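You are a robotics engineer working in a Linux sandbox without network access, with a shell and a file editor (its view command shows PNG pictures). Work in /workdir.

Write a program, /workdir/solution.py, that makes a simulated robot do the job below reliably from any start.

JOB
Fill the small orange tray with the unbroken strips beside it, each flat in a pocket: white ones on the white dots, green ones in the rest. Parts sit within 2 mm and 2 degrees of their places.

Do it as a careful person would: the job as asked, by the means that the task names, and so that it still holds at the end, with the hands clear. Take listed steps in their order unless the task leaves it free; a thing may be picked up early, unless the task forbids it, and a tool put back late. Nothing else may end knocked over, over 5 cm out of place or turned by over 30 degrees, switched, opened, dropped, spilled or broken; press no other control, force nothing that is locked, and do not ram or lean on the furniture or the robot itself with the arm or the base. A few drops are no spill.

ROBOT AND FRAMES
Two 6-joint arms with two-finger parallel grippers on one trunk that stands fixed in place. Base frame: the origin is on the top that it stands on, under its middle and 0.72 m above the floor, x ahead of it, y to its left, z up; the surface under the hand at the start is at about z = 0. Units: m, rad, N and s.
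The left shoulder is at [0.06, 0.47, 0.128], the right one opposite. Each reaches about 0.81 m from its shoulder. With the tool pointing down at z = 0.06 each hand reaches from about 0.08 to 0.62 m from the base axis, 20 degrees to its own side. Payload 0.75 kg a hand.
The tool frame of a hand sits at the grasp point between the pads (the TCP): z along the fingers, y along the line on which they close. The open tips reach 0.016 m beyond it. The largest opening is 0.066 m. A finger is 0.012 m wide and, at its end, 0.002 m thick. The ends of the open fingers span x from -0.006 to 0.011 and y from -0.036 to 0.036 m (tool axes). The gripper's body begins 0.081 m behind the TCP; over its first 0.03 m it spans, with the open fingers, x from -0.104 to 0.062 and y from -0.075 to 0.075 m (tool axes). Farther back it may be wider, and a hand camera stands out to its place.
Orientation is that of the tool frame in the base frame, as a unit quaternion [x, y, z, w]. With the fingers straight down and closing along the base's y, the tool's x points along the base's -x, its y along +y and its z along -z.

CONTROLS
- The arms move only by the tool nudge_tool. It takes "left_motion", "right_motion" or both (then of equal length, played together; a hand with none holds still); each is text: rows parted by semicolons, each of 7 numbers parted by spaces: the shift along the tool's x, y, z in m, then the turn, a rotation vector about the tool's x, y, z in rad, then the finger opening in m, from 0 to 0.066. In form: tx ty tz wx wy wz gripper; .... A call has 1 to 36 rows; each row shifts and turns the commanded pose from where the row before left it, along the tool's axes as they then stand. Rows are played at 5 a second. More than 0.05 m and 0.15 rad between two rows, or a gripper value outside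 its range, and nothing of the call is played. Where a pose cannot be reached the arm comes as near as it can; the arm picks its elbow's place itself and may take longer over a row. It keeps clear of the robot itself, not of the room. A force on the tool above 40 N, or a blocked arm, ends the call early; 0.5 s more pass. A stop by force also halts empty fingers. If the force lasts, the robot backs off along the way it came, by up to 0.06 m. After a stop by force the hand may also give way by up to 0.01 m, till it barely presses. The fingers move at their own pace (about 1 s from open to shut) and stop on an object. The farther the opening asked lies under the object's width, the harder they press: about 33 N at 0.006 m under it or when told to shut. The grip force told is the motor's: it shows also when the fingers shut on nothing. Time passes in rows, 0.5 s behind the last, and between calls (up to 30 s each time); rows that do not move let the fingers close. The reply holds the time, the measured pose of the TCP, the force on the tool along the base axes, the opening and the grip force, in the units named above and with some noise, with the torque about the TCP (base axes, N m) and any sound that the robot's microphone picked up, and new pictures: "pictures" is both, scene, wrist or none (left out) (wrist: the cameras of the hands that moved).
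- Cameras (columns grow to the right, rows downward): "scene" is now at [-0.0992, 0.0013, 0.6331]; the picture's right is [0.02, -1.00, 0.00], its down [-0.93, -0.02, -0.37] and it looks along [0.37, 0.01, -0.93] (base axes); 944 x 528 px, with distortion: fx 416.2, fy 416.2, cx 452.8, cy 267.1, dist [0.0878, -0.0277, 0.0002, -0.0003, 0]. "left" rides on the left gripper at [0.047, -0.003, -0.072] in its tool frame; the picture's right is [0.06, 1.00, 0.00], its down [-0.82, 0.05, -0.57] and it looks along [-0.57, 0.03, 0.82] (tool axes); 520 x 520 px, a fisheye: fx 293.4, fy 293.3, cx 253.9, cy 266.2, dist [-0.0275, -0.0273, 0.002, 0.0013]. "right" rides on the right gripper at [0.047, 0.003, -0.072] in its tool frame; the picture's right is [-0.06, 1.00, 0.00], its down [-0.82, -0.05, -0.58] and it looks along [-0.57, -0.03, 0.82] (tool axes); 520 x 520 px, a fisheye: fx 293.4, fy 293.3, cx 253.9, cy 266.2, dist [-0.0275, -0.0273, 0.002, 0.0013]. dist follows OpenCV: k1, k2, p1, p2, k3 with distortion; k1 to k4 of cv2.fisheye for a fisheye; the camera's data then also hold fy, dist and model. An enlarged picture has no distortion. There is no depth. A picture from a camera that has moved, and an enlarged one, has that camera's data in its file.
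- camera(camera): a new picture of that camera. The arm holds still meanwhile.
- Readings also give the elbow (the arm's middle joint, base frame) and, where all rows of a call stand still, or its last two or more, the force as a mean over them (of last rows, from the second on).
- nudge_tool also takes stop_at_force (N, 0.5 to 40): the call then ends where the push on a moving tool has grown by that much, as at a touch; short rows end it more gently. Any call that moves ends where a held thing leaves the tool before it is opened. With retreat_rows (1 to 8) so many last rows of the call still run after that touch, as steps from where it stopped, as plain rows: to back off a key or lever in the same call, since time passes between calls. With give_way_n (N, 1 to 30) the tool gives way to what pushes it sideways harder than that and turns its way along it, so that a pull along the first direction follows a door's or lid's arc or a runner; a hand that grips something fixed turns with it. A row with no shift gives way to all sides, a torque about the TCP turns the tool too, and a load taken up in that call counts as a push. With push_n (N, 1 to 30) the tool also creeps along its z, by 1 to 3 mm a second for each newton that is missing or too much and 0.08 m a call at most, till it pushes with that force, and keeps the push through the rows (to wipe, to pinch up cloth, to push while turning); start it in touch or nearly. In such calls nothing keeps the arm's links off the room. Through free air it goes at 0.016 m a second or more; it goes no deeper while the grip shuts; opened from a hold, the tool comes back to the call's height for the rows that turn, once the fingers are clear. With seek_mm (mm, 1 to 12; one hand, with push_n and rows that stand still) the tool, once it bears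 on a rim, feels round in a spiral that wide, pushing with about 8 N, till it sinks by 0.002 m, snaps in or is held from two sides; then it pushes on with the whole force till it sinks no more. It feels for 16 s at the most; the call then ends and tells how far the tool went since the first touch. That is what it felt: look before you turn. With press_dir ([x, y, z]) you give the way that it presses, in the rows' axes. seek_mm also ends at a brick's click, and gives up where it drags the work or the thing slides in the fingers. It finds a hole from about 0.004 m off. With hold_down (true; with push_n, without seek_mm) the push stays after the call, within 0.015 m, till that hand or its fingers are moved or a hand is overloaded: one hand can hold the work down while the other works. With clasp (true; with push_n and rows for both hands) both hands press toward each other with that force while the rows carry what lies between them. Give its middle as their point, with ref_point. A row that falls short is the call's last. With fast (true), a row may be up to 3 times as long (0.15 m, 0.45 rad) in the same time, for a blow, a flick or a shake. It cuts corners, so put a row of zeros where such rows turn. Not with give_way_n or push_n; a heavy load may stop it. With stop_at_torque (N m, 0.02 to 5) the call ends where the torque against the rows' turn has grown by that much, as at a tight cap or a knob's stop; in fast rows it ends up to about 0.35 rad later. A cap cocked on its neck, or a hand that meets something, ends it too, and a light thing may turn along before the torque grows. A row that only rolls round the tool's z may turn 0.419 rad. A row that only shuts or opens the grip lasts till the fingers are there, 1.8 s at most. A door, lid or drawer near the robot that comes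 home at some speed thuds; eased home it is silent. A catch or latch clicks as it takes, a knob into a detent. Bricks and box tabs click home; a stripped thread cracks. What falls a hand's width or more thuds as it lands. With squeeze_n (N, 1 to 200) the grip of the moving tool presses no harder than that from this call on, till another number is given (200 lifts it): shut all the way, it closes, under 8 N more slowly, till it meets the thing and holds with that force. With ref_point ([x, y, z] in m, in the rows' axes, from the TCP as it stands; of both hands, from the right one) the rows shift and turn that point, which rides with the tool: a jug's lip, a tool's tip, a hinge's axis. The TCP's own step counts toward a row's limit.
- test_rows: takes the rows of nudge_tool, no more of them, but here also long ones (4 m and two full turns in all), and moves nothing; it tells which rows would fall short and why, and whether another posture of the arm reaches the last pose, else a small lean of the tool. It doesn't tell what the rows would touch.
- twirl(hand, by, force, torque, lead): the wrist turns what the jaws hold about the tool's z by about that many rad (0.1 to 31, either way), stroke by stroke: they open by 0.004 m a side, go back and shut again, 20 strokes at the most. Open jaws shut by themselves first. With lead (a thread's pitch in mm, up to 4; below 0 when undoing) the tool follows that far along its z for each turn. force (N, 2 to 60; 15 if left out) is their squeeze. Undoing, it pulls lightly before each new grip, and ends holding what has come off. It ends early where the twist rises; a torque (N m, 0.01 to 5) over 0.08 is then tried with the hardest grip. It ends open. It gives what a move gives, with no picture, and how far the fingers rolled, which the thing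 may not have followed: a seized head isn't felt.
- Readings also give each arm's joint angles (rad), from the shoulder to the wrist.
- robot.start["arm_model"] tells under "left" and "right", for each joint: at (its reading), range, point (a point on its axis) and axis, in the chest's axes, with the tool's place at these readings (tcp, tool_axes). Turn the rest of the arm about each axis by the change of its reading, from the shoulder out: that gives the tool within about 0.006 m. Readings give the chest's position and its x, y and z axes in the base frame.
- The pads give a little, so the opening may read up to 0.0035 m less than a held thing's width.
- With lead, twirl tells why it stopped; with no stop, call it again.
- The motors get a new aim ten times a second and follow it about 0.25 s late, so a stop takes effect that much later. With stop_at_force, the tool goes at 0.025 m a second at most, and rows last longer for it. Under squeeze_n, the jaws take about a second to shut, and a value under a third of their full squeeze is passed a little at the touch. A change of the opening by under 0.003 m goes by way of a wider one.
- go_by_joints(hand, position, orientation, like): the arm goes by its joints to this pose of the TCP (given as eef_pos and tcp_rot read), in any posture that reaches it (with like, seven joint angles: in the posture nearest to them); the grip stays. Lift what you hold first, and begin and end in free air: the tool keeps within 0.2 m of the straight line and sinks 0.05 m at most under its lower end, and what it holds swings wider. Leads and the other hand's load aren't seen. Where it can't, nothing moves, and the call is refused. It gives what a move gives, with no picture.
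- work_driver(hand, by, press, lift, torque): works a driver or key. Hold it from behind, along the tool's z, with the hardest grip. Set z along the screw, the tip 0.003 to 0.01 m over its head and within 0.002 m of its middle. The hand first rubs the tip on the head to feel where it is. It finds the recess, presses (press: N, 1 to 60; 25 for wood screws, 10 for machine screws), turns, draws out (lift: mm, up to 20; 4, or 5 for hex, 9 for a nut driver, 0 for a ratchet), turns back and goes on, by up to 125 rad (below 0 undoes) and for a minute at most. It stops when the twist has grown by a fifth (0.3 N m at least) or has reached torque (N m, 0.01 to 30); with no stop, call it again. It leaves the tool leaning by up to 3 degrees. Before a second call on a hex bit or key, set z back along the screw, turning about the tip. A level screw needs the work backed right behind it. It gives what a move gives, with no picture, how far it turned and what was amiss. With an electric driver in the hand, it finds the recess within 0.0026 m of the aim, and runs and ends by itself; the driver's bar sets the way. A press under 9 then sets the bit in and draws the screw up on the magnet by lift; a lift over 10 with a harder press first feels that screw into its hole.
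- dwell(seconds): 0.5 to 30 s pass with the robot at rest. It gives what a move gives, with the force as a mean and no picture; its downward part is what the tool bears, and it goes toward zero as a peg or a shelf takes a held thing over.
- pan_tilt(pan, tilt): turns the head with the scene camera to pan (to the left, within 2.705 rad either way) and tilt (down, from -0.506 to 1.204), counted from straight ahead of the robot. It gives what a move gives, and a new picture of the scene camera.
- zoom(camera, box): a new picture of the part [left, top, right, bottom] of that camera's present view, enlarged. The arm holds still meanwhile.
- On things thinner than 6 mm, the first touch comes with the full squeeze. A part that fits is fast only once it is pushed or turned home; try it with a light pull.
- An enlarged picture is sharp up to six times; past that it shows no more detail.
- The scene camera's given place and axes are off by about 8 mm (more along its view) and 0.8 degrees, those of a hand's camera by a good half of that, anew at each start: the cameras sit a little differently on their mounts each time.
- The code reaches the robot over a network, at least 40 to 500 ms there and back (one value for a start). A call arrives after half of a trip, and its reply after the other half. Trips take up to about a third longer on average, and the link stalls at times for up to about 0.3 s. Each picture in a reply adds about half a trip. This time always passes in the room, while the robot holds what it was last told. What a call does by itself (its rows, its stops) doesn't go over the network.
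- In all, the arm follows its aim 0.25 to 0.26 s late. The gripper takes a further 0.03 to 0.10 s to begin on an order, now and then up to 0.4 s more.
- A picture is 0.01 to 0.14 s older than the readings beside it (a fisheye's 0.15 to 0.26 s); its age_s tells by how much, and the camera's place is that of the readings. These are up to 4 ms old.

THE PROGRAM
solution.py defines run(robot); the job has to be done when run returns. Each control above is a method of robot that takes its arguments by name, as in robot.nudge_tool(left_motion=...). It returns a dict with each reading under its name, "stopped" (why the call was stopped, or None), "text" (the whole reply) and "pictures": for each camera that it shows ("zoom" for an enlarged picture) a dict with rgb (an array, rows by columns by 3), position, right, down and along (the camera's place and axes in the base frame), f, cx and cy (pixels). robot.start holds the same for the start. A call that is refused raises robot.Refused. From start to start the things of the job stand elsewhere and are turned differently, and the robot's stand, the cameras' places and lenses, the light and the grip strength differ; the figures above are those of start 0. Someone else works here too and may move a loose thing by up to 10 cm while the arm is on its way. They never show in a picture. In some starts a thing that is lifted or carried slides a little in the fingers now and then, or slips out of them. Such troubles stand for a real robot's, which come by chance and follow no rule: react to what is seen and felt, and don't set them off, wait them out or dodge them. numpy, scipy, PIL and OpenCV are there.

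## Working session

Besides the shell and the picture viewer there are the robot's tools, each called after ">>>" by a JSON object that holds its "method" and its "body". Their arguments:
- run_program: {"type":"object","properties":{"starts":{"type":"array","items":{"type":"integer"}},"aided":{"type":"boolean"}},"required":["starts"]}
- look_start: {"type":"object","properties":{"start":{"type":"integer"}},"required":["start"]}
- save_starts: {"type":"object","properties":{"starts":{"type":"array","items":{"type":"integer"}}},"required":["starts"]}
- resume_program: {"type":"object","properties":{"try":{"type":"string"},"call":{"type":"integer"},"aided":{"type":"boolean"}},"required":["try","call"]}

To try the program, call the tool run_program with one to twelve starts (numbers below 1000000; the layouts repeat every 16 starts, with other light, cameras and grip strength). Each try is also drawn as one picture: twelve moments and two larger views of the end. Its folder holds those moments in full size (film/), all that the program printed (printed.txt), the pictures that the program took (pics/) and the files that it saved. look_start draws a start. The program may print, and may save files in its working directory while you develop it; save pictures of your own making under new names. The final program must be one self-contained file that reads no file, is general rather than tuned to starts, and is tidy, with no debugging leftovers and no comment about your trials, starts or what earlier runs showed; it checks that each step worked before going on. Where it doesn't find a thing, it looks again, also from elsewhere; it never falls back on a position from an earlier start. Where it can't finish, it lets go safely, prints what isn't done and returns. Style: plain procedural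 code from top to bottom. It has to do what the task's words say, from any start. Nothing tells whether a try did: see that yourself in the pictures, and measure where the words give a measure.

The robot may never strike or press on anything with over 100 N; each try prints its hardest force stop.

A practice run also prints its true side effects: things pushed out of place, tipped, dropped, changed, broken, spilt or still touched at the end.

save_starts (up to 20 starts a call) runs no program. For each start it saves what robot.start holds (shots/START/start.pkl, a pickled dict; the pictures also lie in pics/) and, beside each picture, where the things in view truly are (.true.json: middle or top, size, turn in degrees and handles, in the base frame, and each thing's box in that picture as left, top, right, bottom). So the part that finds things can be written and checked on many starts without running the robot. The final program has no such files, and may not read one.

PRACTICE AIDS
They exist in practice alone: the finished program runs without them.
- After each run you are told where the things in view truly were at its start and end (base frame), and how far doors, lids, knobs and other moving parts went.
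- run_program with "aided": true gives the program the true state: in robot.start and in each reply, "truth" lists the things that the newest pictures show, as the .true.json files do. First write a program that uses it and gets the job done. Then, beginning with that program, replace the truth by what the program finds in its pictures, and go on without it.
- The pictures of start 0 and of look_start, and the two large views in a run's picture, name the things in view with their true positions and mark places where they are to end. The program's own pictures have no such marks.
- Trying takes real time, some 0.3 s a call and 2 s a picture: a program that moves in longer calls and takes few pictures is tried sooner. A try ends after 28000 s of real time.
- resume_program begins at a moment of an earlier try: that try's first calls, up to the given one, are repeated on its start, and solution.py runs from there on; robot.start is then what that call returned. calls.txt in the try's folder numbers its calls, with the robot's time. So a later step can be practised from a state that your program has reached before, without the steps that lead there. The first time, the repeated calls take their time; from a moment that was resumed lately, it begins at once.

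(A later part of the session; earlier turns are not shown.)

View /workdir/dev/v.png

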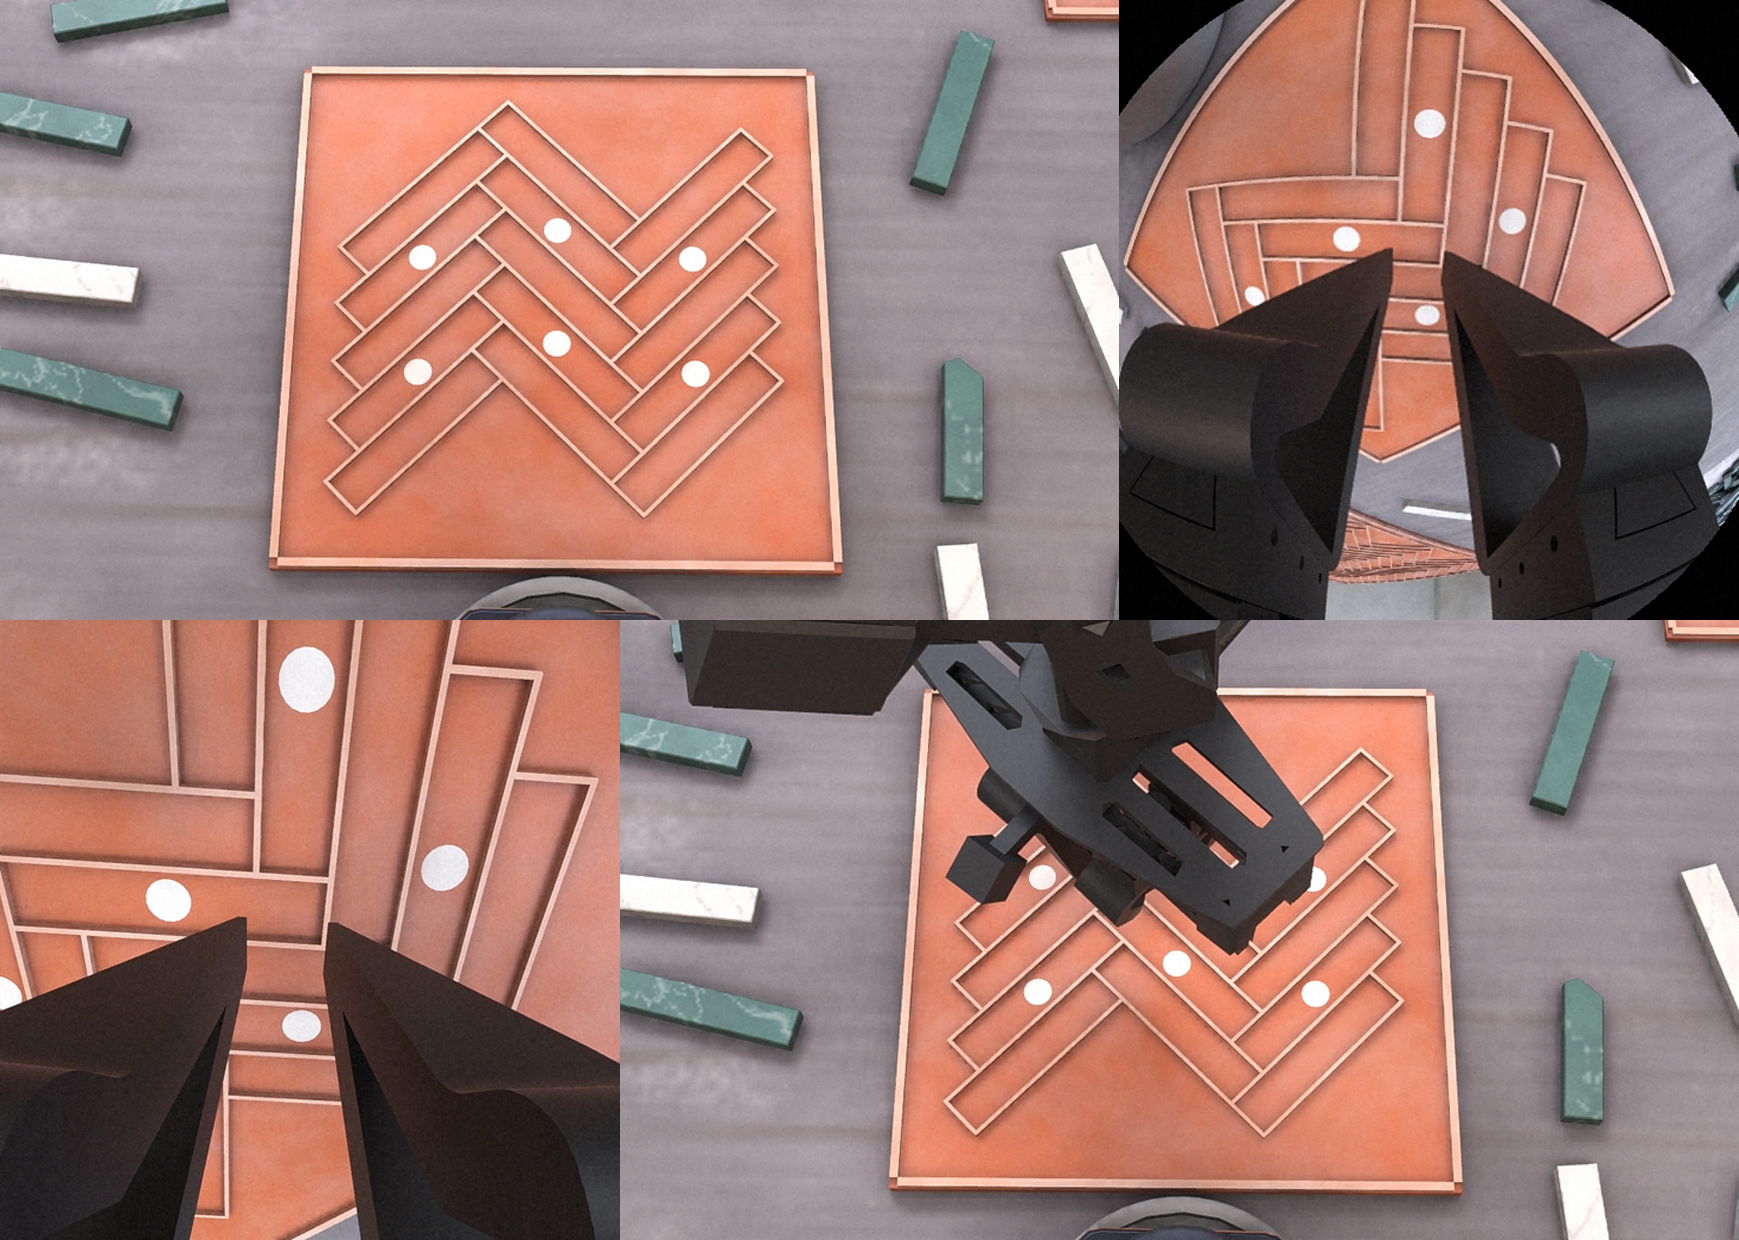

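View /workdir/runs/003_start0/film.png

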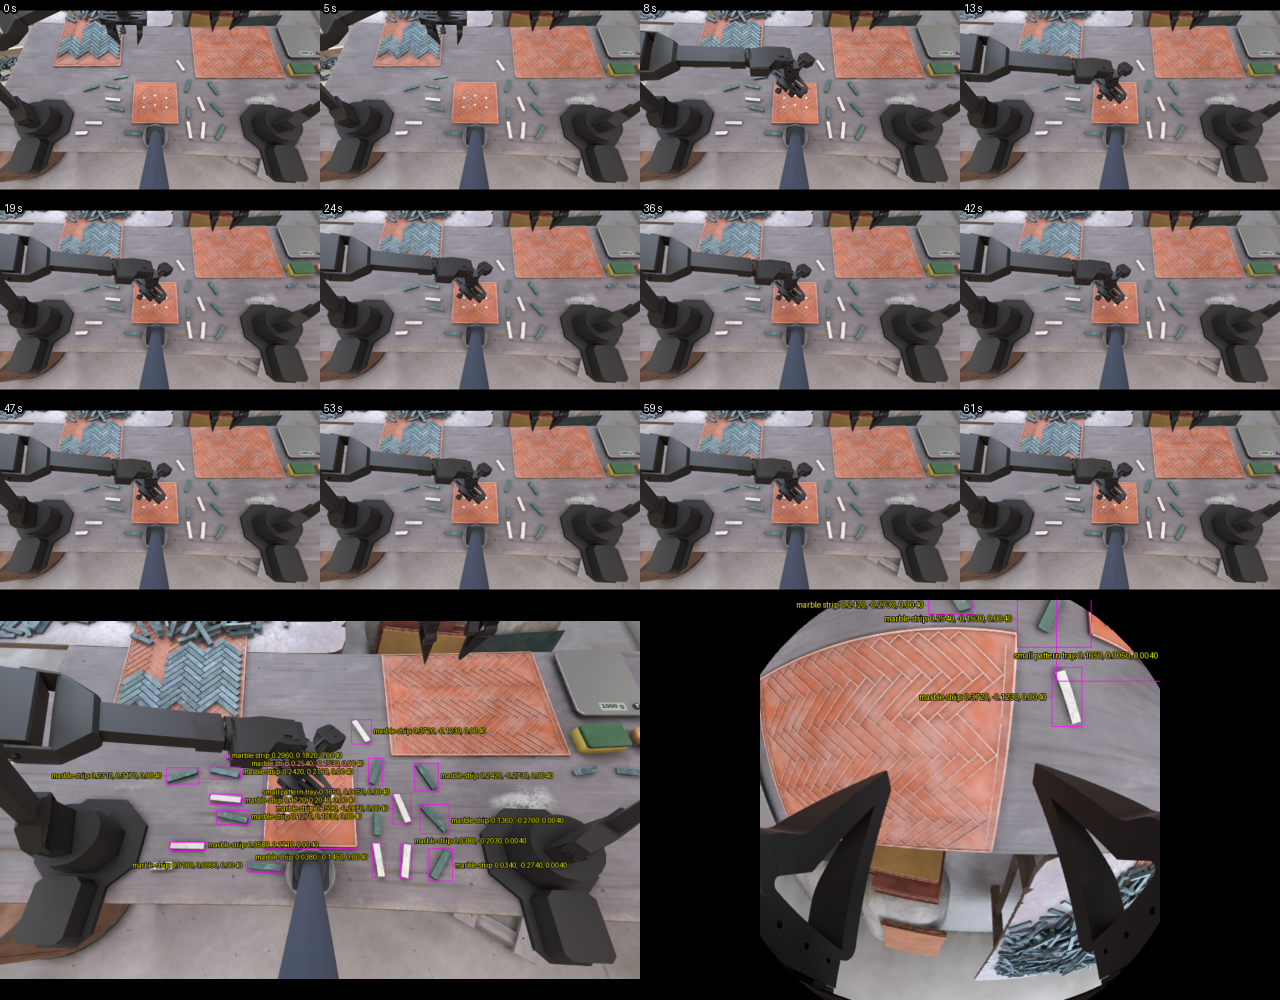

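```bash
cd /workdir; cat > dev/kin.py <<'EOF'
import numpy as np
from scipy.spatial.transform import Rotation as Rot
J6=[0,1,3,4,5,6]
def model(start,h):
    m=start['arm_model'][h]
    c=np.array([0,0,0.128])
    return dict(at=np.array(m['at'])[J6],pt=np.array(m['point'])[J6]+c,ax=np.array([a/np.linalg.norm(a) for a in np.array(m['axis'])[J6]]),
      tcp=np.array(m['tcp'])+c,R=Rot.from_matrix(np.array(m['tool_axes']).T).as_matrix(),rng=np.array(m['range'])[J6])
def fk(m,q,jac=False):
    R=np.eye(3);t=np.zeros(3);axs=[];pts=[]
    for a,p,d in zip(m['ax'],m['pt'],q-m['at']):
        axs.append(R@a);pts.append(R@p+t)
        Q=Rot.from_rotvec(a*d).as_matrix()
        t=t+R@(p-Q@p);R=R@Q
    P=R@m['tcp']+t;RR=R@m['R']
    if jac:
        axs=np.array(axs)
        return P,RR,np.vstack([np.cross(axs,P-np.array(pts)).T,axs.T])
    return P,RR
def ik(m,p,R,q):
    q=np.array(q,float)
    for i in range(40):
        P,RR,J=fk(m,q,True)
        e=np.r_[p-P,Rot.from_matrix(R@RR.T).as_rotvec()]
        d=np.linalg.solve(J,e); s=np.abs(d).max()
        q+=d*min(1,0.3/max(s,1e-9))
        if s<1e-8:break
    return q
def down(yaw):
    return Rot.from_euler('z', yaw).as_matrix() @ np.diag([-1., 1, -1])
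EOF
cat > dev/a1.py <<'EOF'
import pickle,sys;sys.path.insert(0,'dev')
from kin import *
np.set_printoptions(precision=1,suppress=True,linewidth=200)
st=pickle.load(open('shots/0/start.pkl','rb'));m=model(st,'left')
l=pickle.load(open('runs/003_start0/log.pkl','rb'))
p=np.array([0.165,0.03,0.05]);R=down(-0.785);q0=None
for tag,r in l:
    if not tag.startswith('step'):continue
    _,ax,sg=tag.split();p[int(ax)]+=int(sg)*0.001
    q=np.array(r['left_joint angles'])[J6]
    P,RR=fk(m,q)
    qm=ik(m,np.array(r['left_eef_pos']),Rot.from_quat(r['left_tcp_rot']).as_matrix(),q)
    qc=ik(m,p,R,q)
    if q0 is None:q0=qc
    print(tag,(P-r['left_eef_pos'])*1e3,'cmd',(qc-q0)*1e3,'q',(q-q0)*1e3,'err',(qc-q)*1e3)
np.set_printoptions(precision=3)
print(fk(m,q,True)[2])
EOF
python3 dev/a1.py
```

```text
step 0 1 [-0.2  0.  -0. ] cmd [0. 0. 0. 0. 0. 0.] q [  2.7 -11.9  -2.6 -10.6   1.1   6.8] err [-2.7 11.9  2.6 10.6 -1.1 -6.8]
step 0 1 [ 0.1 -0.2  0.1] cmd [-2.1  0.7 -1.2 -0.   0.5 -2.1] q [  2.7  -7.9  -2.6 -10.6   1.1   4.8] err [-4.8  8.6  1.4 10.6 -0.7 -6.9]
step 0 1 [-0.1 -0.1 -0.3] cmd [-4.3  1.4 -2.4 -0.   0.9 -4.3] q [  2.7  -5.9  -2.6 -10.6   1.1   3.8] err [-6.9  7.3  0.2 10.6 -0.2 -8.1]
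step 0 1 [ 0.2  0.1 -0.1] cmd [-6.4  2.2 -3.6 -0.   1.4 -6.4] q [  0.7  -5.9  -2.6 -10.6   1.1   1.8] err [-7.1  8.  -1.  10.5  0.3 -8.2]
step 0 1 [ 0.2  0.4 -0.2] cmd [-8.6  2.9 -4.8 -0.   1.9 -8.6] q [ -2.3  -5.9  -2.6 -10.6   3.1  -2.2] err [-6.2  8.7 -2.2 10.5 -1.2 -6.3]
step 0 1 [-0.2  0.3 -0.3] cmd [-10.7   3.6  -6.   -0.    2.4 -10.7] q [ -2.3  -4.9  -2.6 -10.6   3.1  -2.2] err [-8.4  8.5 -3.5 10.5 -0.7 -8.5]
step 0 1 [ 0.3  0.6 -0.1] cmd [-12.8   4.4  -7.3  -0.    2.9 -12.8] q [ -6.3  -4.9  -2.6 -10.6   3.1  -5.2] err [-6.5  9.2 -4.7 10.5 -0.2 -7.6]
step 0 1 [ 0.2 -0.3  0.1] cmd [-15.    5.1  -8.5  -0.    3.4 -15. ] q [-9.3 -2.9 -4.6 -9.6  3.1 -7.2] err [-5.6  8.  -3.9  9.5  0.3 -7.7]
step 0 -1 [ 0.1 -0.3  0.1] cmd [-12.8   4.4  -7.3  -0.    2.9 -12.8] q [-9.3 -2.9 -4.6 -9.6  3.1 -7.2] err [-3.5  7.2 -2.7  9.5 -0.2 -5.6]
step 0 -1 [-0.1 -0.3  0.2] cmd [-10.7   3.6  -6.   -0.    2.4 -10.7] q [-9.3 -2.9 -4.6 -9.6  1.1 -7.2] err [-1.4  6.5 -1.5  9.5  1.3 -3.5]
step 0 -1 [-0.1 -0.3  0.3] cmd [-8.6  2.9 -4.8 -0.   1.9 -8.6] q [-9.3 -2.9 -4.6 -9.6  1.1 -7.2] err [ 0.8  5.7 -0.2  9.5  0.8 -1.3]
step 0 -1 [-0.  -0.4  0.3] cmd [-6.4  2.2 -3.6 -0.   1.4 -6.4] q [-9.3 -2.9 -4.6 -9.6  0.1 -7.2] err [2.9 5.  1.  9.5 1.3 0.8]
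step 0 -1 [-0.2  0.3 -0.2] cmd [-4.3  1.4 -2.4 -0.   0.9 -4.3] q [-9.3 -2.9 -2.6 -9.6 -1.9 -5.2] err [5.1 4.3 0.2 9.6 2.8 0.9]
step 0 -1 [-0.1 -0.2  0. ] cmd [-2.1  0.7 -1.2 -0.   0.5 -2.1] q [-8.3 -2.9 -2.6 -9.6 -3.9 -3.2] err [6.2 3.6 1.4 9.6 4.3 1.1]
step 0 -1 [0.3 0.2 0. ] cmd [-0.  0. -0.  0.  0.  0.] q [-8.3 -2.9 -2.6 -9.6 -3.9 -3.2] err [8.3 2.9 2.6 9.6 3.9 3.2]
step 0 -1 [ 0.3 -0.2  0.4] cmd [ 2.1 -0.7  1.2  0.  -0.5  2.1] q [-6.3 -2.9 -1.6 -9.6 -3.9 -2.2] err [8.5 2.2 2.8 9.6 3.4 4.4]
step 1 1 [-0.  -0.4  0.5] cmd [ 1.6 -3.6  6.1  0.  -2.4  1.6] q [-4.3 -2.9  0.4 -9.6 -3.9 -0.2] err [ 6.  -0.8  5.6  9.6  1.5  1.9]
step 1 1 [-0.5  0.1 -0.1] cmd [ 1.1 -6.6 10.9  0.  -4.3  1.1] q [-2.3 -2.9  7.4 -9.6 -5.9 -0.2] err [ 3.5 -3.7  3.5  9.6  1.5  1.3]
step 1 1 [-0.2 -0.3  0.2] cmd [ 0.6 -9.5 15.8  0.  -6.3  0.6] q [ -2.3  -2.9  12.4  -9.6 -10.9  -0.2] err [ 2.9 -6.7  3.4  9.6  4.6  0.8]
step 1 1 [-0.1 -0.4  0.2] cmd [  0.1 -12.4  20.6   0.   -8.2   0.1] q [ -2.3  -2.9  12.4  -9.6 -10.9   1.8] err [ 2.4 -9.6  8.2  9.6  2.7 -1.7]
step 1 1 [-0.4  0.2 -0.2] cmd [ -0.4 -15.4  25.4   0.  -10.1  -0.5] q [ -2.3  -2.9  19.4  -9.6 -10.9   1.8] err [  1.9 -12.5   6.    9.6   0.8  -2.2]
step 1 1 [-0.2 -0.3 -0.1] cmd [ -1.  -18.3  30.2   0.  -12.   -1. ] q [ -2.3  -2.9  24.4  -9.6 -15.9   1.8] err [  1.4 -15.4   5.8   9.6   3.9  -2.7]
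step 1 1 [-0.1  0.1  0.5] cmd [ -1.5 -21.2  35.    0.  -13.8  -1.5] q [ -2.3  -4.9  28.4  -9.6 -15.9   1.8] err [  0.8 -16.3   6.6   9.6   2.   -3.3]
step 1 1 [ 0.  -0.4  0.4] cmd [ -2.  -24.1  39.8   0.  -15.7  -2. ] q [ -2.3  -5.9  31.4  -9.6 -17.9   1.8] err [  0.3 -18.2   8.4   9.6   2.1  -3.8]
step 1 -1 [ 0.  -0.3  0.3] cmd [ -1.5 -21.2  35.    0.  -13.8  -1.5] q [ -2.3  -5.9  31.4  -9.6 -15.9   1.8] err [  0.8 -15.3   3.6   9.6   2.   -3.3]
step 1 -1 [ 0.  -0.2  0.2] cmd [ -1.  -18.3  30.2   0.  -12.   -1. ] q [ -2.3  -5.9  31.4  -9.6 -13.9   1.8] err [  1.4 -12.4  -1.2   9.6   1.9  -2.7]
step 1 -1 [ 0.  -0.1  0. ] cmd [ -0.4 -15.4  25.4   0.  -10.1  -0.5] q [ -2.3  -5.9  31.4  -9.6 -13.9   1.8] err [ 1.9 -9.5 -6.   9.6  3.8 -2.2]
step 1 -1 [-0.1  0.1 -0.2] cmd [  0.1 -12.4  20.6   0.   -8.2   0.1] q [ -2.3  -5.9  31.4  -9.6 -13.9   1.8] err [  2.4  -6.6 -10.8   9.6   5.7  -1.7]
step 1 -1 [-0.1  0.3 -0.6] cmd [ 0.6 -9.5 15.8  0.  -6.3  0.6] q [ -2.3  -5.9  28.4  -9.6 -12.9   1.8] err [  2.9  -3.7 -12.6   9.6   6.6  -1.2]
step 1 -1 [-0.1 -0.1 -0.7] cmd [ 1.1 -6.6 10.9  0.  -4.3  1.1] q [ -2.3  -5.9  23.4  -9.6 -10.9   1.8] err [  3.5  -0.7 -12.5   9.6   6.5  -0.7]
step 1 -1 [-0.2  0.6 -0.6] cmd [ 1.6 -3.6  6.1  0.  -2.4  1.6] q [-2.3 -5.9 18.4 -9.6 -8.9  1.8] err [  4.    2.2 -12.4   9.6   6.5  -0.1]
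step 1 -1 [-0.1  0.3 -0.4] cmd [ 2.1 -0.7  1.2  0.  -0.5  2.1] q [-2.3 -5.9 14.4 -9.6 -6.9  1.8] err [  4.5   5.2 -13.2   9.6   6.4   0.4]
step 2 1 [ 0.1 -0.2  0.1] cmd [ 2.1 -2.1 -0.2  0.   2.3  2.1] q [-2.3 -5.9 12.4 -9.6 -5.9  1.8] err [  4.5   3.8 -12.6   9.6   8.1   0.4]
step 2 1 [ 0.2 -0.1 -0. ] cmd [ 2.1 -3.5 -1.6  0.   5.   2.2] q [-2.3 -5.9 12.4 -9.6 -5.9  1.8] err [  4.5   2.4 -14.    9.6  10.9   0.4]
step 2 1 [ 0.1  0.2 -0.2] cmd [ 2.1 -4.9 -2.9 -0.   7.8  2.2] q [-2.3 -5.9 12.4 -9.6  1.1  1.8] err [  4.5   1.  -15.4   9.6   6.7   0.4]
step 2 1 [-0.2 -0.2 -0.2] cmd [ 2.1 -6.2 -4.3 -0.  10.6  2.2] q [-1.3 -5.9  5.4 -9.6  7.1  1.8] err [ 3.5 -0.4 -9.7  9.6  3.4  0.4]
step 2 1 [-0.1 -0.3 -0.3] cmd [ 2.1 -7.6 -5.7 -0.  13.3  2.2] q [-1.3 -5.9  5.4 -9.6  7.1  1.8] err [  3.5  -1.7 -11.2   9.6   6.2   0.4]
step 2 1 [ 0.2 -0.2 -0.1] cmd [ 2.1 -8.9 -7.2 -0.  16.1  2.2] q [-1.3 -5.9  5.4 -9.6 10.1  1.8] err [  3.5  -3.1 -12.6   9.6   5.9   0.4]
step 2 1 [ 0.2 -0.1 -0.1] cmd [  2.1 -10.3  -8.6  -0.   18.9   2.2] q [-1.3 -5.9  4.4 -9.6 15.1  1.8] err [  3.5  -4.4 -13.    9.6   3.7   0.4]
step 2 1 [ 0.3  0.1 -0.3] cmd [  2.1 -11.6 -10.   -0.   21.6   2.2] q [-1.3 -5.9  4.4 -9.6 15.1  1.8] err [  3.5  -5.8 -14.4   9.6   6.5   0.4]
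step 2 -1 [0.3 0.3 0.1] cmd [  2.1 -10.3  -8.6  -0.   18.9   2.2] q [-1.3 -7.9  4.4 -9.6 15.1  1.8] err [  3.5  -2.4 -13.    9.6   3.7   0.4]
step 2 -1 [ 0.3  0.4 -0.1] cmd [ 2.1 -8.9 -7.2 -0.  16.1  2.2] q [-1.3 -7.9  4.4 -9.6 14.1  1.8] err [  3.5  -1.1 -11.6   9.6   1.9   0.4]
step 2 -1 [ 0.4 -0.3  0.2] cmd [ 2.1 -7.6 -5.7 -0.  13.3  2.2] q [-1.3 -7.9  2.4 -9.6 10.1  1.8] err [ 3.5  0.3 -8.2  9.6  3.2  0.4]
step 2 -1 [ 0.5 -0.2  0.1] cmd [ 2.1 -6.2 -4.3 -0.  10.6  2.2] q [-1.3 -7.9  2.4 -9.6  8.1  1.8] err [ 3.5  1.6 -6.7  9.6  2.4  0.4]
step 2 -1 [0.3 0.1 0.2] cmd [ 2.1 -4.9 -2.9 -0.   7.8  2.2] q [-1.3 -7.9  2.4 -9.6  7.1  1.8] err [ 3.5  3.  -5.4  9.6  0.7  0.4]
step 2 -1 [0.4 0.2 0.3] cmd [ 2.1 -3.5 -1.6  0.   5.   2.2] q [-1.3 -7.9  2.4 -9.6  3.1  1.8] err [ 3.5  4.4 -4.   9.6  1.9  0.4]
step 2 -1 [0.4 0.  0.4] cmd [ 2.1 -2.1 -0.2  0.   2.3  2.1] q [-1.3 -7.9  2.4 -9.6  1.1  1.8] err [ 3.5  5.8 -2.6  9.6  1.1  0.4]
step 2 -1 [0.4 0.2 0.4] cmd [ 2.1 -0.7  1.2  0.  -0.5  2.1] q [-1.3 -7.9  2.4 -9.6  0.1  1.8] err [ 3.5  7.2 -1.2  9.6 -0.6  0.4]
[[-0.439 -0.018 -0.076 -0.177 -0.046  0.   ]
 [-0.108  0.073  0.315 -0.042  0.194  0.   ]
 [-0.    -0.452 -0.274 -0.002 -0.001  0.   ]
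 [ 0.     0.972  0.972 -0.215  0.973 -0.009]
 [ 0.     0.236  0.236  0.885  0.232  0.003]
 [-1.     0.     0.     0.413  0.008  1.   ]]
```

```bash
cd /workdir; cat > solution.py <<'EOF'
import numpy as np, pickle, time
EOF
cat dev/kin.py >> solution.py; cat >> solution.py <<'EOF'
def txt(rows): return '; '.join(' '.join('%.7f' % v for v in r) for r in rows)
def run(robot):
    log = []
    s = robot.start
    h='left'
    m=model(s,h)
    S=dict(p=m['tcp'].copy(),R=m['R'].copy(),q=m['at'].copy(),gap=0.066)
    def play(tag,poses,**kw):
        rows=[]
        for p,R in poses:
            rows.append([*(S['R'].T@(p-S['p'])),*Rot.from_matrix(S['R'].T@R).as_rotvec(),S['gap']]);S['p'],S['R']=p,R
            S['q']=ik(m,p,R,S['q'])
        t=time.time()
        r=robot.nudge_tool(**{h+'_motion':txt(rows)},**kw)
        r.pop('truth',None)
        log.append((tag,S['q'].copy(),r))
        print(tag,'%.1f'%(time.time()-t),r['time_s'],np.round((S['q']-np.array(r[h+'_joint angles'])[J6])*1e3,1),np.round((np.array(r[h+'_eef_pos'])-S['p'])*1e3,1),r['stopped'])
        return r
    def line(p1,R1,step=0.04,turn=0.14):
        p0,R0=S['p'],S['R'];p1=np.array(p1)
        w=Rot.from_matrix(R0.T@R1).as_rotvec()
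        n=max(1,int(np.ceil(np.linalg.norm(p1-p0)/step)),int(np.ceil(np.linalg.norm(w)/turn)))
        return [(p0+(p1-p0)*k/n,R0@Rot.from_rotvec(w*k/n).as_matrix()) for k in range(1,n+1)]
    def pic(tag,**kw):
        t=time.time()
        r=robot.zoom(camera=h,**kw) if kw else robot.camera(camera=h)
        r.pop('truth',None);log.append((tag,S['q'].copy(),r));print('pic %.1f'%(time.time()-t))
    db=np.array([7,13,10,10,4,5])*1e-3
    def dither(a0,a1,n,hold=1):
        q=S['q'].copy()
        out=[]
        for k,a in enumerate(np.linspace(a0,a1,n)):
            out+=[fk(m,q+db*a*(-1)**k)]*hold
        return out+[fk(m,q)]
    k=0
    for p,yaw,gap,dd in [([0.17,0.0,0.14],-0.785,0.066,(2,0.5,16,1)),([0.17,-0.03,0.09],-1.57,0.066,(2,0.5,8,2)),([0.16,-0.02,0.06],-2.356,0.04,(3,0.5,16,1)),([0.24,-0.07,0.045],-0.785,0.02,(1.5,0.5,8,1)),([0.2,0.0,0.045],-0.785,0.0,(2,0,8,1)),([0.2,0.04,0.045],0.785,0.066,(2,0.5,16,1))]:
        S['gap']=gap
        play('move',line(p,down(yaw)))
        play('dither',dither(*dd))
        pic('cal')
        if k in(3,5): pic('zoom',box=[190,60,330,200])
        if k in(3,): pic('zoom',box=[190,160,330,300])
        k+=1
    S['gap']=0.03
    play('move',line([0.18,0.0,0.05],down(-0.785)))
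    play('dither',dither(2,0.5,12));pic('seq')
    q0=S['q'].copy()
    for sg in (1,-1):
        for k in range(14):
            q=S['q'].copy();q[0]+=sg*0.001*(1 if k else (5 if sg>0 else 10));q[1]+=sg*0.001*(1 if k else (10 if sg>0 else 20))
            play('step',[fk(m,q)]*2,pictures='wrist')
    pickle.dump((s,log), open('log.pkl', 'wb'))
EOF
```

```text
(no output)
```

>>> {"method": "run_program", "body": {"starts": [0]}}

```text
start 0: the program crashed; ended at 15 s after 8 calls; force stops 0; side effects: none; picture: runs/004_start0/film.png
truly, at the start (base frame, m): marble strip middle [0.242, 0.216, 0.004], turned -101.0 degrees; marble strip middle [0.172, 0.204, 0.004], turned -95.0 degrees; marble strip middle [0.254, -0.153, 0.004], turned -19.0 degrees; marble strip middle [0.372, -0.123, 0.004], turned 28.0 degrees; marble strip middle [0.136, -0.276, 0.004], turned 37.0 degrees; marble strip middle [0.242, -0.273, 0.004], turned 25.0 degrees; marble strip middle [0.038, -0.145, 0.004], turned 5.0 degrees; marble strip middle [0.016, 0.099, 0.004], turned -94.0 degrees; marble strip middle [0.058, 0.271, 0.004], turned -90.0 degrees; marble strip middle [0.127, 0.183, 0.004], turned -103.0 degrees; marble strip middle [0.231, 0.317, 0.004], turned -68.0 degrees; marble strip middle [0.159, -0.207, 0.004], turned 16.0 degrees; marble strip middle [0.034, -0.274, 0.004], turned -34.0 degrees; marble strip middle [0.038, -0.203, 0.004], turned -11.0 degrees; marble strip middle [0.296, 0.182, 0.004], turned -77.0 degrees; laid stone strip middle [0.435, 0.232, 0.008], turned 48.0 degrees
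truly, at the end (base frame, m): marble strip middle [0.242, 0.216, 0.004], turned -101.0 degrees; marble strip middle [0.172, 0.204, 0.004], turned -95.0 degrees; marble strip middle [0.254, -0.153, 0.004], turned -19.0 degrees; marble strip middle [0.372, -0.123, 0.004], turned 28.0 degrees; marble strip middle [0.136, -0.276, 0.004], turned 37.0 degrees; marble strip middle [0.242, -0.273, 0.004], turned 25.0 degrees; marble strip middle [0.038, -0.145, 0.004], turned 5.0 degrees; marble strip middle [0.016, 0.099, 0.004], turned -94.0 degrees; marble strip middle [0.058, 0.271, 0.004], turned -90.0 degrees; marble strip middle [0.127, 0.183, 0.004], turned -103.0 degrees; marble strip middle [0.231, 0.317, 0.004], turned -68.0 degrees; marble strip middle [0.159, -0.207, 0.004], turned 16.0 degrees; marble strip middle [0.034, -0.274, 0.004], turned -34.0 degrees; marble strip middle [0.038, -0.203, 0.004], turned -11.0 degrees; marble strip middle [0.296, 0.182, 0.004], turned -77.0 degrees; small pattern tray middle [0.165, 0.005, 0.004], turned -89.0 degrees
move 1.9 1.9 [ -3.2   6.6 -16.    7.5   0.7 -10.1] [-1.3  3.6 -1.6] None
dither 3.5 6.1 [ -5.2 -12.4   9.   10.5  -7.3  -5.1] [-0.2 -1.  -3.4] None
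pic 3.6
move 2.1 8.4 [  3.3   0.3   2.5   9.9 -10.4 -14.6] [3.5 2.3 1.1] None
dither 3.8 12.6 [ 0.3 -9.7 -1.5  9.9  4.6 -3.6] [ 2.3  0.7 -5. ] None
pic 3.0
move 2.3 15.0 [  6.6 -24.8  20.2  11.4 -10.3 -11.1] [ 5.3 -0.8 -6.9] None
Traceback (most recent call last):
  File "solution.py", line 70, in run
    play('dither',dither(*dd))
    ~~~~^^^^^^^^^^^^^^^^^^^^^^
  File "solution.py", line 45, in play
    r=robot.nudge_tool(**{h+'_motion':txt(rows)},**kw)
Refused: row 2 steps farther than a row can; nothing moved
```

```bash
cd /workdir; head -32 runs/004_start0/printed.txt
```

```text
move 1.9 1.9 [ -3.2   6.6 -16.    7.5   0.7 -10.1] [-1.3  3.6 -1.6] None
dither 3.5 6.1 [ -5.2 -12.4   9.   10.5  -7.3  -5.1] [-0.2 -1.  -3.4] None
pic 3.6
move 2.1 8.4 [  3.3   0.3   2.5   9.9 -10.4 -14.6] [3.5 2.3 1.1] None
dither 3.8 12.6 [ 0.3 -9.7 -1.5  9.9  4.6 -3.6] [ 2.3  0.7 -5. ] None
pic 3.0
move 2.3 15.0 [  6.6 -24.8  20.2  11.4 -10.3 -11.1] [ 5.3 -0.8 -6.9] None
Traceback (most recent call last):
  File "solution.py", line 70, in run
    play('dither',dither(*dd))
    ~~~~^^^^^^^^^^^^^^^^^^^^^^
  File "solution.py", line 45, in play
    r=robot.nudge_tool(**{h+'_motion':txt(rows)},**kw)
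Refused: row 2 steps farther than a row can; nothing moved
```

```bash
cd /workdir; python3 - <<'EOF'
s=open('solution.py').read()
i=s.index("    db=np.array")
s=s[:i]+'''    db=np.array([7,13,-10,10,-4,5])*1e-3
    def dither(a0,a1,n,hold=1):
        q=S['q'].copy()
        out=[]
        for k,a in enumerate(np.linspace(a0,a1,n)):
            out+=[fk(m,q+db*a*(-1)**k)]*hold
        return out+[fk(m,q)]
    print(time.ctime())
    S['p']=np.array([0.2,0.0,0.16]);S['R']=down(-0.785);S['q']=ik(m,S['p'],S['R'],S['q'])
    r=robot.go_by_joints(hand=h,position=S['p'].tolist(),orientation=Rot.from_matrix(S['R']).as_quat().tolist())
    print(r['time_s'],np.round((S['q']-np.array(r[h+'_joint angles'])[J6])*1e3,1))
    play('zero',[(S['p'],S['R'])]*3)
    k=0
    for p,yaw,gap,dd in [([0.17,0.0,0.14],-0.785,0.066,(3,1,10,1)),([0.17,-0.03,0.09],-1.57,0.066,(3,1,6,2)),([0.16,-0.02,0.06],-2.356,0.04,(4,1,10,1)),([0.24,-0.07,0.045],-0.785,0.02,(3,1,10,1)),([0.2,0.0,0.045],-0.785,0.0,(3,1,10,1)),([0.2,0.04,0.045],0.785,0.066,(3,1,10,1))]:
        S['gap']=gap
        play('move',line(p,down(yaw)))
        play('dither',dither(*dd))
        pic('cal')
        if k in(3,5): pic('zoom',box=[190,60,330,200])
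        if k in(3,): pic('zoom',box=[190,160,330,300])
        k+=1
    S['gap']=0.03
    play('move',line([0.18,0.0,0.06],down(-0.785)))
    play('dither',dither(3,1,10));pic('seq')
    q0=S['q'].copy()
    for dd in [(2,1,8,1),(3,1,8,1),(4,1,8,1),(2,1,4,2)]:
        for sg in (1,-1):
            play('off',[fk(m,q0+sg*3*db)]*3+[fk(m,q0)]*2)
            play('dither %s'%(dd,),dither(*dd),pictures='wrist')
    for sg in (1,-1):
        for k in range(8):
            q=S['q'].copy();q[0]+=sg*0.001*(1 if k else (5 if sg>0 else 12));q[1]+=sg*0.001*(1 if k else (10 if sg>0 else 22))
            play('step',[fk(m,q)]*2,pictures='wrist')
    print(time.ctime())
    pickle.dump((s,log), open('log.pkl', 'wb'))
'''
open('solution.py','w').write(s)
EOF
```

```text
(no output)
```

>>> {"method": "run_program", "body": {"starts": [0,3,4], "aided": true}}

```text
start 0: the program crashed; ended at 15 s after 10 calls; force stops 0; side effects: none; picture: runs/005_start0/film.png
truly, at the start (base frame, m): marble strip middle [0.242, 0.216, 0.004], turned -101.0 degrees; marble strip middle [0.172, 0.204, 0.004], turned -95.0 degrees; marble strip middle [0.254, -0.153, 0.004], turned -19.0 degrees; marble strip middle [0.372, -0.123, 0.004], turned 28.0 degrees; marble strip middle [0.136, -0.276, 0.004], turned 37.0 degrees; marble strip middle [0.242, -0.273, 0.004], turned 25.0 degrees; marble strip middle [0.038, -0.145, 0.004], turned 5.0 degrees; marble strip middle [0.016, 0.099, 0.004], turned -94.0 degrees; marble strip middle [0.058, 0.271, 0.004], turned -90.0 degrees; marble strip middle [0.127, 0.183, 0.004], turned -103.0 degrees; marble strip middle [0.231, 0.317, 0.004], turned -68.0 degrees; marble strip middle [0.159, -0.207, 0.004], turned 16.0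 degrees; marble strip middle [0.034, -0.274, 0.004], turned -34.0 degrees; marble strip middle [0.038, -0.203, 0.004], turned -11.0 degrees; marble strip middle [0.296, 0.182, 0.004], turned -77.0 degrees; laid stone strip middle [0.435, 0.232, 0.008], turned 48.0 degrees
truly, at the end (base frame, m): marble strip middle [0.242, 0.216, 0.004], turned -101.0 degrees; marble strip middle [0.172, 0.204, 0.004], turned -95.0 degrees; marble strip middle [0.254, -0.153, 0.004], turned -19.0 degrees; marble strip middle [0.372, -0.123, 0.004], turned 28.0 degrees; marble strip middle [0.136, -0.276, 0.004], turned 37.0 degrees; marble strip middle [0.242, -0.273, 0.004], turned 25.0 degrees; marble strip middle [0.038, -0.145, 0.004], turned 5.0 degrees; marble strip middle [0.016, 0.099, 0.004], turned -94.0 degrees; marble strip middle [0.058, 0.271, 0.004], turned -90.0 degrees; marble strip middle [0.127, 0.183, 0.004], turned -103.0 degrees; marble strip middle [0.231, 0.317, 0.004], turned -68.0 degrees; marble strip middle [0.159, -0.207, 0.004], turned 16.0 degrees; marble strip middle [0.034, -0.274, 0.004], turned -34.0 degrees; marble strip middle [0.038, -0.203, 0.004], turned -11.0 degrees; marble strip middle [0.296, 0.182, 0.004], turned -77.0 degrees; small pattern tray middle [0.165, 0.005, 0.004], turned -89.0 degrees
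Tue Dec 22 22:31:01 2026
1.3 [ -3.7  -8.3 -14.7   0.5  -5.7  -7.6]
zero 1.2 2.7 [ -3.7 -10.3 -11.7   0.5  -5.7  -7.6] [-2.7  2.7 -8.7] None
move 1.1 3.6 [ -3.2 -35.4  11.    2.5 -11.3   2.9] [ -1.   -0.3 -14. ] None
dither 2.9 6.7 [  1.8 -24.4  -7.    2.5  -0.3   4.9] [  0.7   2.  -14.5] None
pic 4.2
move 2.0 9.2 [  8.3  -6.7 -18.5  -2.1   2.6  -3.6] [ 3.3  5.  -8.4] None
dither 3.4 12.6 [  0.3 -16.7 -15.5   4.9  -4.4  -1.6] [ -0.8   5.5 -13.5] None
pic 3.2
move 2.0 15.0 [  4.6 -33.8   2.2  -0.6  -8.3  -4.1] [  1.7   3.6 -15.7] None
Traceback (most recent call last):
  File "solution.py", line 75, in run
    play('dither',dither(*dd))
    ~~~~^^^^^^^^^^^^^^^^^^^^^^
  File "solution.py", line 45, in play
    r=robot.nudge_tool(**{h+'_motion':txt(rows)},**kw)
Refused: row 2 steps farther than a row can; nothing moved

start 3: the program crashed; ended at 13 s after 10 calls; force stops 0; side effects: none; picture: runs/005_start3/film.png
truly, at the start (base frame, m): marble strip middle [0.12, 0.186, 0.004], turned -81.0 degrees; marble strip middle [0.259, 0.177, 0.004], turned -84.0 degrees; marble strip middle [0.266, -0.154, 0.004], turned 21.0 degrees; marble strip middle [0.243, -0.211, 0.004], turned -13.0 degrees; marble strip middle [0.148, -0.267, 0.004], turned 7.0 degrees; marble strip middle [0.365, -0.128, 0.004], turned 28.0 degrees; marble strip middle [0.03, -0.155, 0.004], turned -11.0 degrees; marble strip middle [0.056, 0.189, 0.004], turned -104.0 degrees; marble strip middle [0.069, 0.327, 0.004], turned -102.0 degrees; marble strip middle [0.007, 0.196, 0.004], turned -108.0 degrees; marble strip middle [0.118, 0.325, 0.004], turned -109.0 degrees; marble strip middle [0.116, -0.213, 0.004], turned 6.0 degrees; marble strip middle [0.015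, -0.261, 0.004], turned 1.0 degrees; marble strip middle [0.017, -0.22, 0.004], turned 11.0 degrees; marble strip middle [0.191, 0.333, 0.004], turned -77.0 degrees; empty tray middle [0.472, -0.402, 0.003], turned 1.0 degrees
truly, at the end (base frame, m): marble strip middle [0.12, 0.186, 0.004], turned -81.0 degrees; marble strip middle [0.259, 0.177, 0.004], turned -84.0 degrees; marble strip middle [0.266, -0.154, 0.004], turned 21.0 degrees; marble strip middle [0.243, -0.211, 0.004], turned -13.0 degrees; marble strip middle [0.148, -0.267, 0.004], turned 7.0 degrees; marble strip middle [0.365, -0.128, 0.004], turned 28.0 degrees; marble strip middle [0.03, -0.155, 0.004], turned -11.0 degrees; marble strip middle [0.056, 0.189, 0.004], turned -104.0 degrees; marble strip middle [0.069, 0.327, 0.004], turned -102.0 degrees; marble strip middle [0.007, 0.196, 0.004], turned -108.0 degrees; marble strip middle [0.118, 0.325, 0.004], turned -109.0 degrees; marble strip middle [0.116, -0.213, 0.004], turned 6.0 degrees; marble strip middle [0.015, -0.261, 0.004], turned 1.0 degrees; marble strip middle [0.017, -0.22, 0.004], turned 11.0 degrees; marble strip middle [0.191, 0.333, 0.004], turned -77.0 degrees; small pattern tray middle [0.165, 0.005, 0.004], turned -89.0 degrees
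Tue Dec 22 22:31:07 2026
1.4 [  3.3 -36.3   2.1   0.4  -5.7  -8.5]
zero 1.2 2.6 [  3.3 -34.3   0.1   0.4  -3.7  -8.5] [  1.2   0.6 -17.2] None
move 0.8 3.4 [  1.9 -31.4  -5.2  -1.5  -2.3   2.1] [  0.4   1.7 -16.4] None
dither 3.0 6.2 [ -1.1 -17.4 -12.2   2.5  -0.3   0.1] [ -0.6   2.9 -12.3] None
pic 3.7
move 1.8 8.1 [  5.4 -11.6 -14.   -0.2  -9.2  -5.3] [ 1.9  6.1 -9.5] None
dither 3.2 11.2 [  1.4 -20.6 -12.    4.8   1.8  -0.3] [  0.7   4.  -13.8] None
pic 2.6
move 1.6 13.2 [  4.7 -35.6  -0.3   1.3  -6.2  -3.8] [  1.5   4.2 -17.4] None
Traceback (most recent call last):
  File "solution.py", line 75, in run
    play('dither',dither(*dd))
    ~~~~^^^^^^^^^^^^^^^^^^^^^^
  File "solution.py", line 45, in play
    r=robot.nudge_tool(**{h+'_motion':txt(rows)},**kw)
Refused: row 2 steps farther than a row can; nothing moved

start 4: the program crashed; ended at 14 s after 10 calls; force stops 0; side effects: none; picture: runs/005_start4/film.png
truly, at the start (base frame, m): marble strip middle [0.127, 0.206, 0.004], turned -74.0 degrees; marble strip middle [0.274, 0.186, 0.004], turned -120.0 degrees; marble strip middle [0.237, -0.143, 0.004], turned 10.0 degrees; marble strip middle [0.24, -0.208, 0.004], turned -4.0 degrees; marble strip middle [0.174, -0.302, 0.004], turned 11.0 degrees; marble strip middle [0.233, -0.249, 0.004], turned -1.0 degrees; marble strip middle [0.008, -0.14, 0.004], turned -2.0 degrees; marble strip middle [0.06, 0.175, 0.004], turned -108.0 degrees; marble strip middle [0.065, 0.339, 0.004], turned -114.0 degrees; marble strip middle [0.009, 0.153, 0.004], turned -81.0 degrees; marble strip middle [0.25, 0.327, 0.004], turned -101.0 degrees; marble strip middle [0.13, -0.22, 0.004], turned 11.0 degrees; marble strip middle [0.078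, -0.287, 0.004], turned 2.0 degrees; marble strip middle [0.041, -0.245, 0.004], turned -18.0 degrees; marble strip middle [0.224, 0.234, 0.004], turned -90.0 degrees; empty tray middle [0.472, -0.402, 0.003], turned 1.0 degrees
truly, at the end (base frame, m): marble strip middle [0.127, 0.206, 0.004], turned -74.0 degrees; marble strip middle [0.274, 0.186, 0.004], turned -120.0 degrees; marble strip middle [0.237, -0.143, 0.004], turned 10.0 degrees; marble strip middle [0.24, -0.208, 0.004], turned -4.0 degrees; marble strip middle [0.174, -0.302, 0.004], turned 11.0 degrees; marble strip middle [0.233, -0.249, 0.004], turned -1.0 degrees; marble strip middle [0.008, -0.14, 0.004], turned -2.0 degrees; marble strip middle [0.06, 0.175, 0.004], turned -108.0 degrees; marble strip middle [0.065, 0.339, 0.004], turned -114.0 degrees; marble strip middle [0.009, 0.153, 0.004], turned -81.0 degrees; marble strip middle [0.25, 0.327, 0.004], turned -101.0 degrees; marble strip middle [0.13, -0.22, 0.004], turned 11.0 degrees; marble strip middle [0.078, -0.287, 0.004], turned 2.0 degrees; marble strip middle [0.041, -0.245, 0.004], turned -18.0 degrees; marble strip middle [0.224, 0.234, 0.004], turned -90.0 degrees; small pattern tray middle [0.165, 0.005, 0.004], turned -89.0 degrees
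Tue Dec 22 22:31:12 2026
1.8 [  3.2 -34.4   0.4  -1.5  -1.7  -5.7]
zero 1.0 3.0 [  3.2 -33.4  -2.6  -1.5   0.3  -3.7] [  1.1   0.3 -17.1] None
move 0.9 3.9 [  3.8 -35.6   0.1  -1.5  -2.3   9.9] [  1.1   0.8 -16.4] None
dither 2.6 6.7 [  1.8 -28.6  -6.9   0.5  -0.3   1.9] [  0.6   1.9 -15.5] None
pic 3.5
move 1.7 8.8 [  7.2  -9.7 -13.7  -2.1  -7.3  -3.6] [ 2.3  6.1 -9.2] None
dither 3.1 12.1 [  3.2 -21.7  -6.7   2.9  -5.3   1.4] [  1.1   4.2 -13.3] None
pic 2.7
move 1.8 14.1 [  6.6 -33.8  -3.   -0.6   2.9  -6.1] [  2.    3.7 -17.8] None
Traceback (most recent call last):
  File "solution.py", line 75, in run
    play('dither',dither(*dd))
    ~~~~^^^^^^^^^^^^^^^^^^^^^^
  File "solution.py", line 45, in play
    r=robot.nudge_tool(**{h+'_motion':txt(rows)},**kw)
Refused: row 2 steps farther than a row can; nothing moved
```

```bash
cd /workdir; ls runs; grep 2026 runs/00[5-7]*/printed.txt; grep -v '^pic' runs/005_start0/printed.txt
```

```text
002_start1
003_start0
004_start0
005_start0
005_start3
005_start4
runs/005_start0/printed.txt:Tue Dec 22 22:31:01 2026
runs/005_start3/printed.txt:Tue Dec 22 22:31:07 2026
runs/005_start4/printed.txt:Tue Dec 22 22:31:12 2026
Tue Dec 22 22:31:01 2026
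1.3 [ -3.7  -8.3 -14.7   0.5  -5.7  -7.6]
zero 1.2 2.7 [ -3.7 -10.3 -11.7   0.5  -5.7  -7.6] [-2.7  2.7 -8.7] None
move 1.1 3.6 [ -3.2 -35.4  11.    2.5 -11.3   2.9] [ -1.   -0.3 -14. ] None
dither 2.9 6.7 [  1.8 -24.4  -7.    2.5  -0.3   4.9] [  0.7   2.  -14.5] None
move 2.0 9.2 [  8.3  -6.7 -18.5  -2.1   2.6  -3.6] [ 3.3  5.  -8.4] None
dither 3.4 12.6 [  0.3 -16.7 -15.5   4.9  -4.4  -1.6] [ -0.8   5.5 -13.5] None
move 2.0 15.0 [  4.6 -33.8   2.2  -0.6  -8.3  -4.1] [  1.7   3.6 -15.7] None
Traceback (most recent call last):
  File "solution.py", line 75, in run
    play('dither',dither(*dd))
    ~~~~^^^^^^^^^^^^^^^^^^^^^^
  File "solution.py", line 45, in play
    r=robot.nudge_tool(**{h+'_motion':txt(rows)},**kw)
Refused: row 2 steps farther than a row can; nothing moved
```

```bash
cd /workdir; sed -i 's/db=np.array(\[7,13,-10,10,-4,5\])/db=np.array([7,14,-11,-4,6,6])/' solution.py; sed -i "s/^def run(robot):/OUT=open('out.txt','w',buffering=1)\nimport builtins\ndef print(*a): builtins.print(*a,file=OUT)\ndef run(robot):/" solution.py
```

```text
(no output)
```

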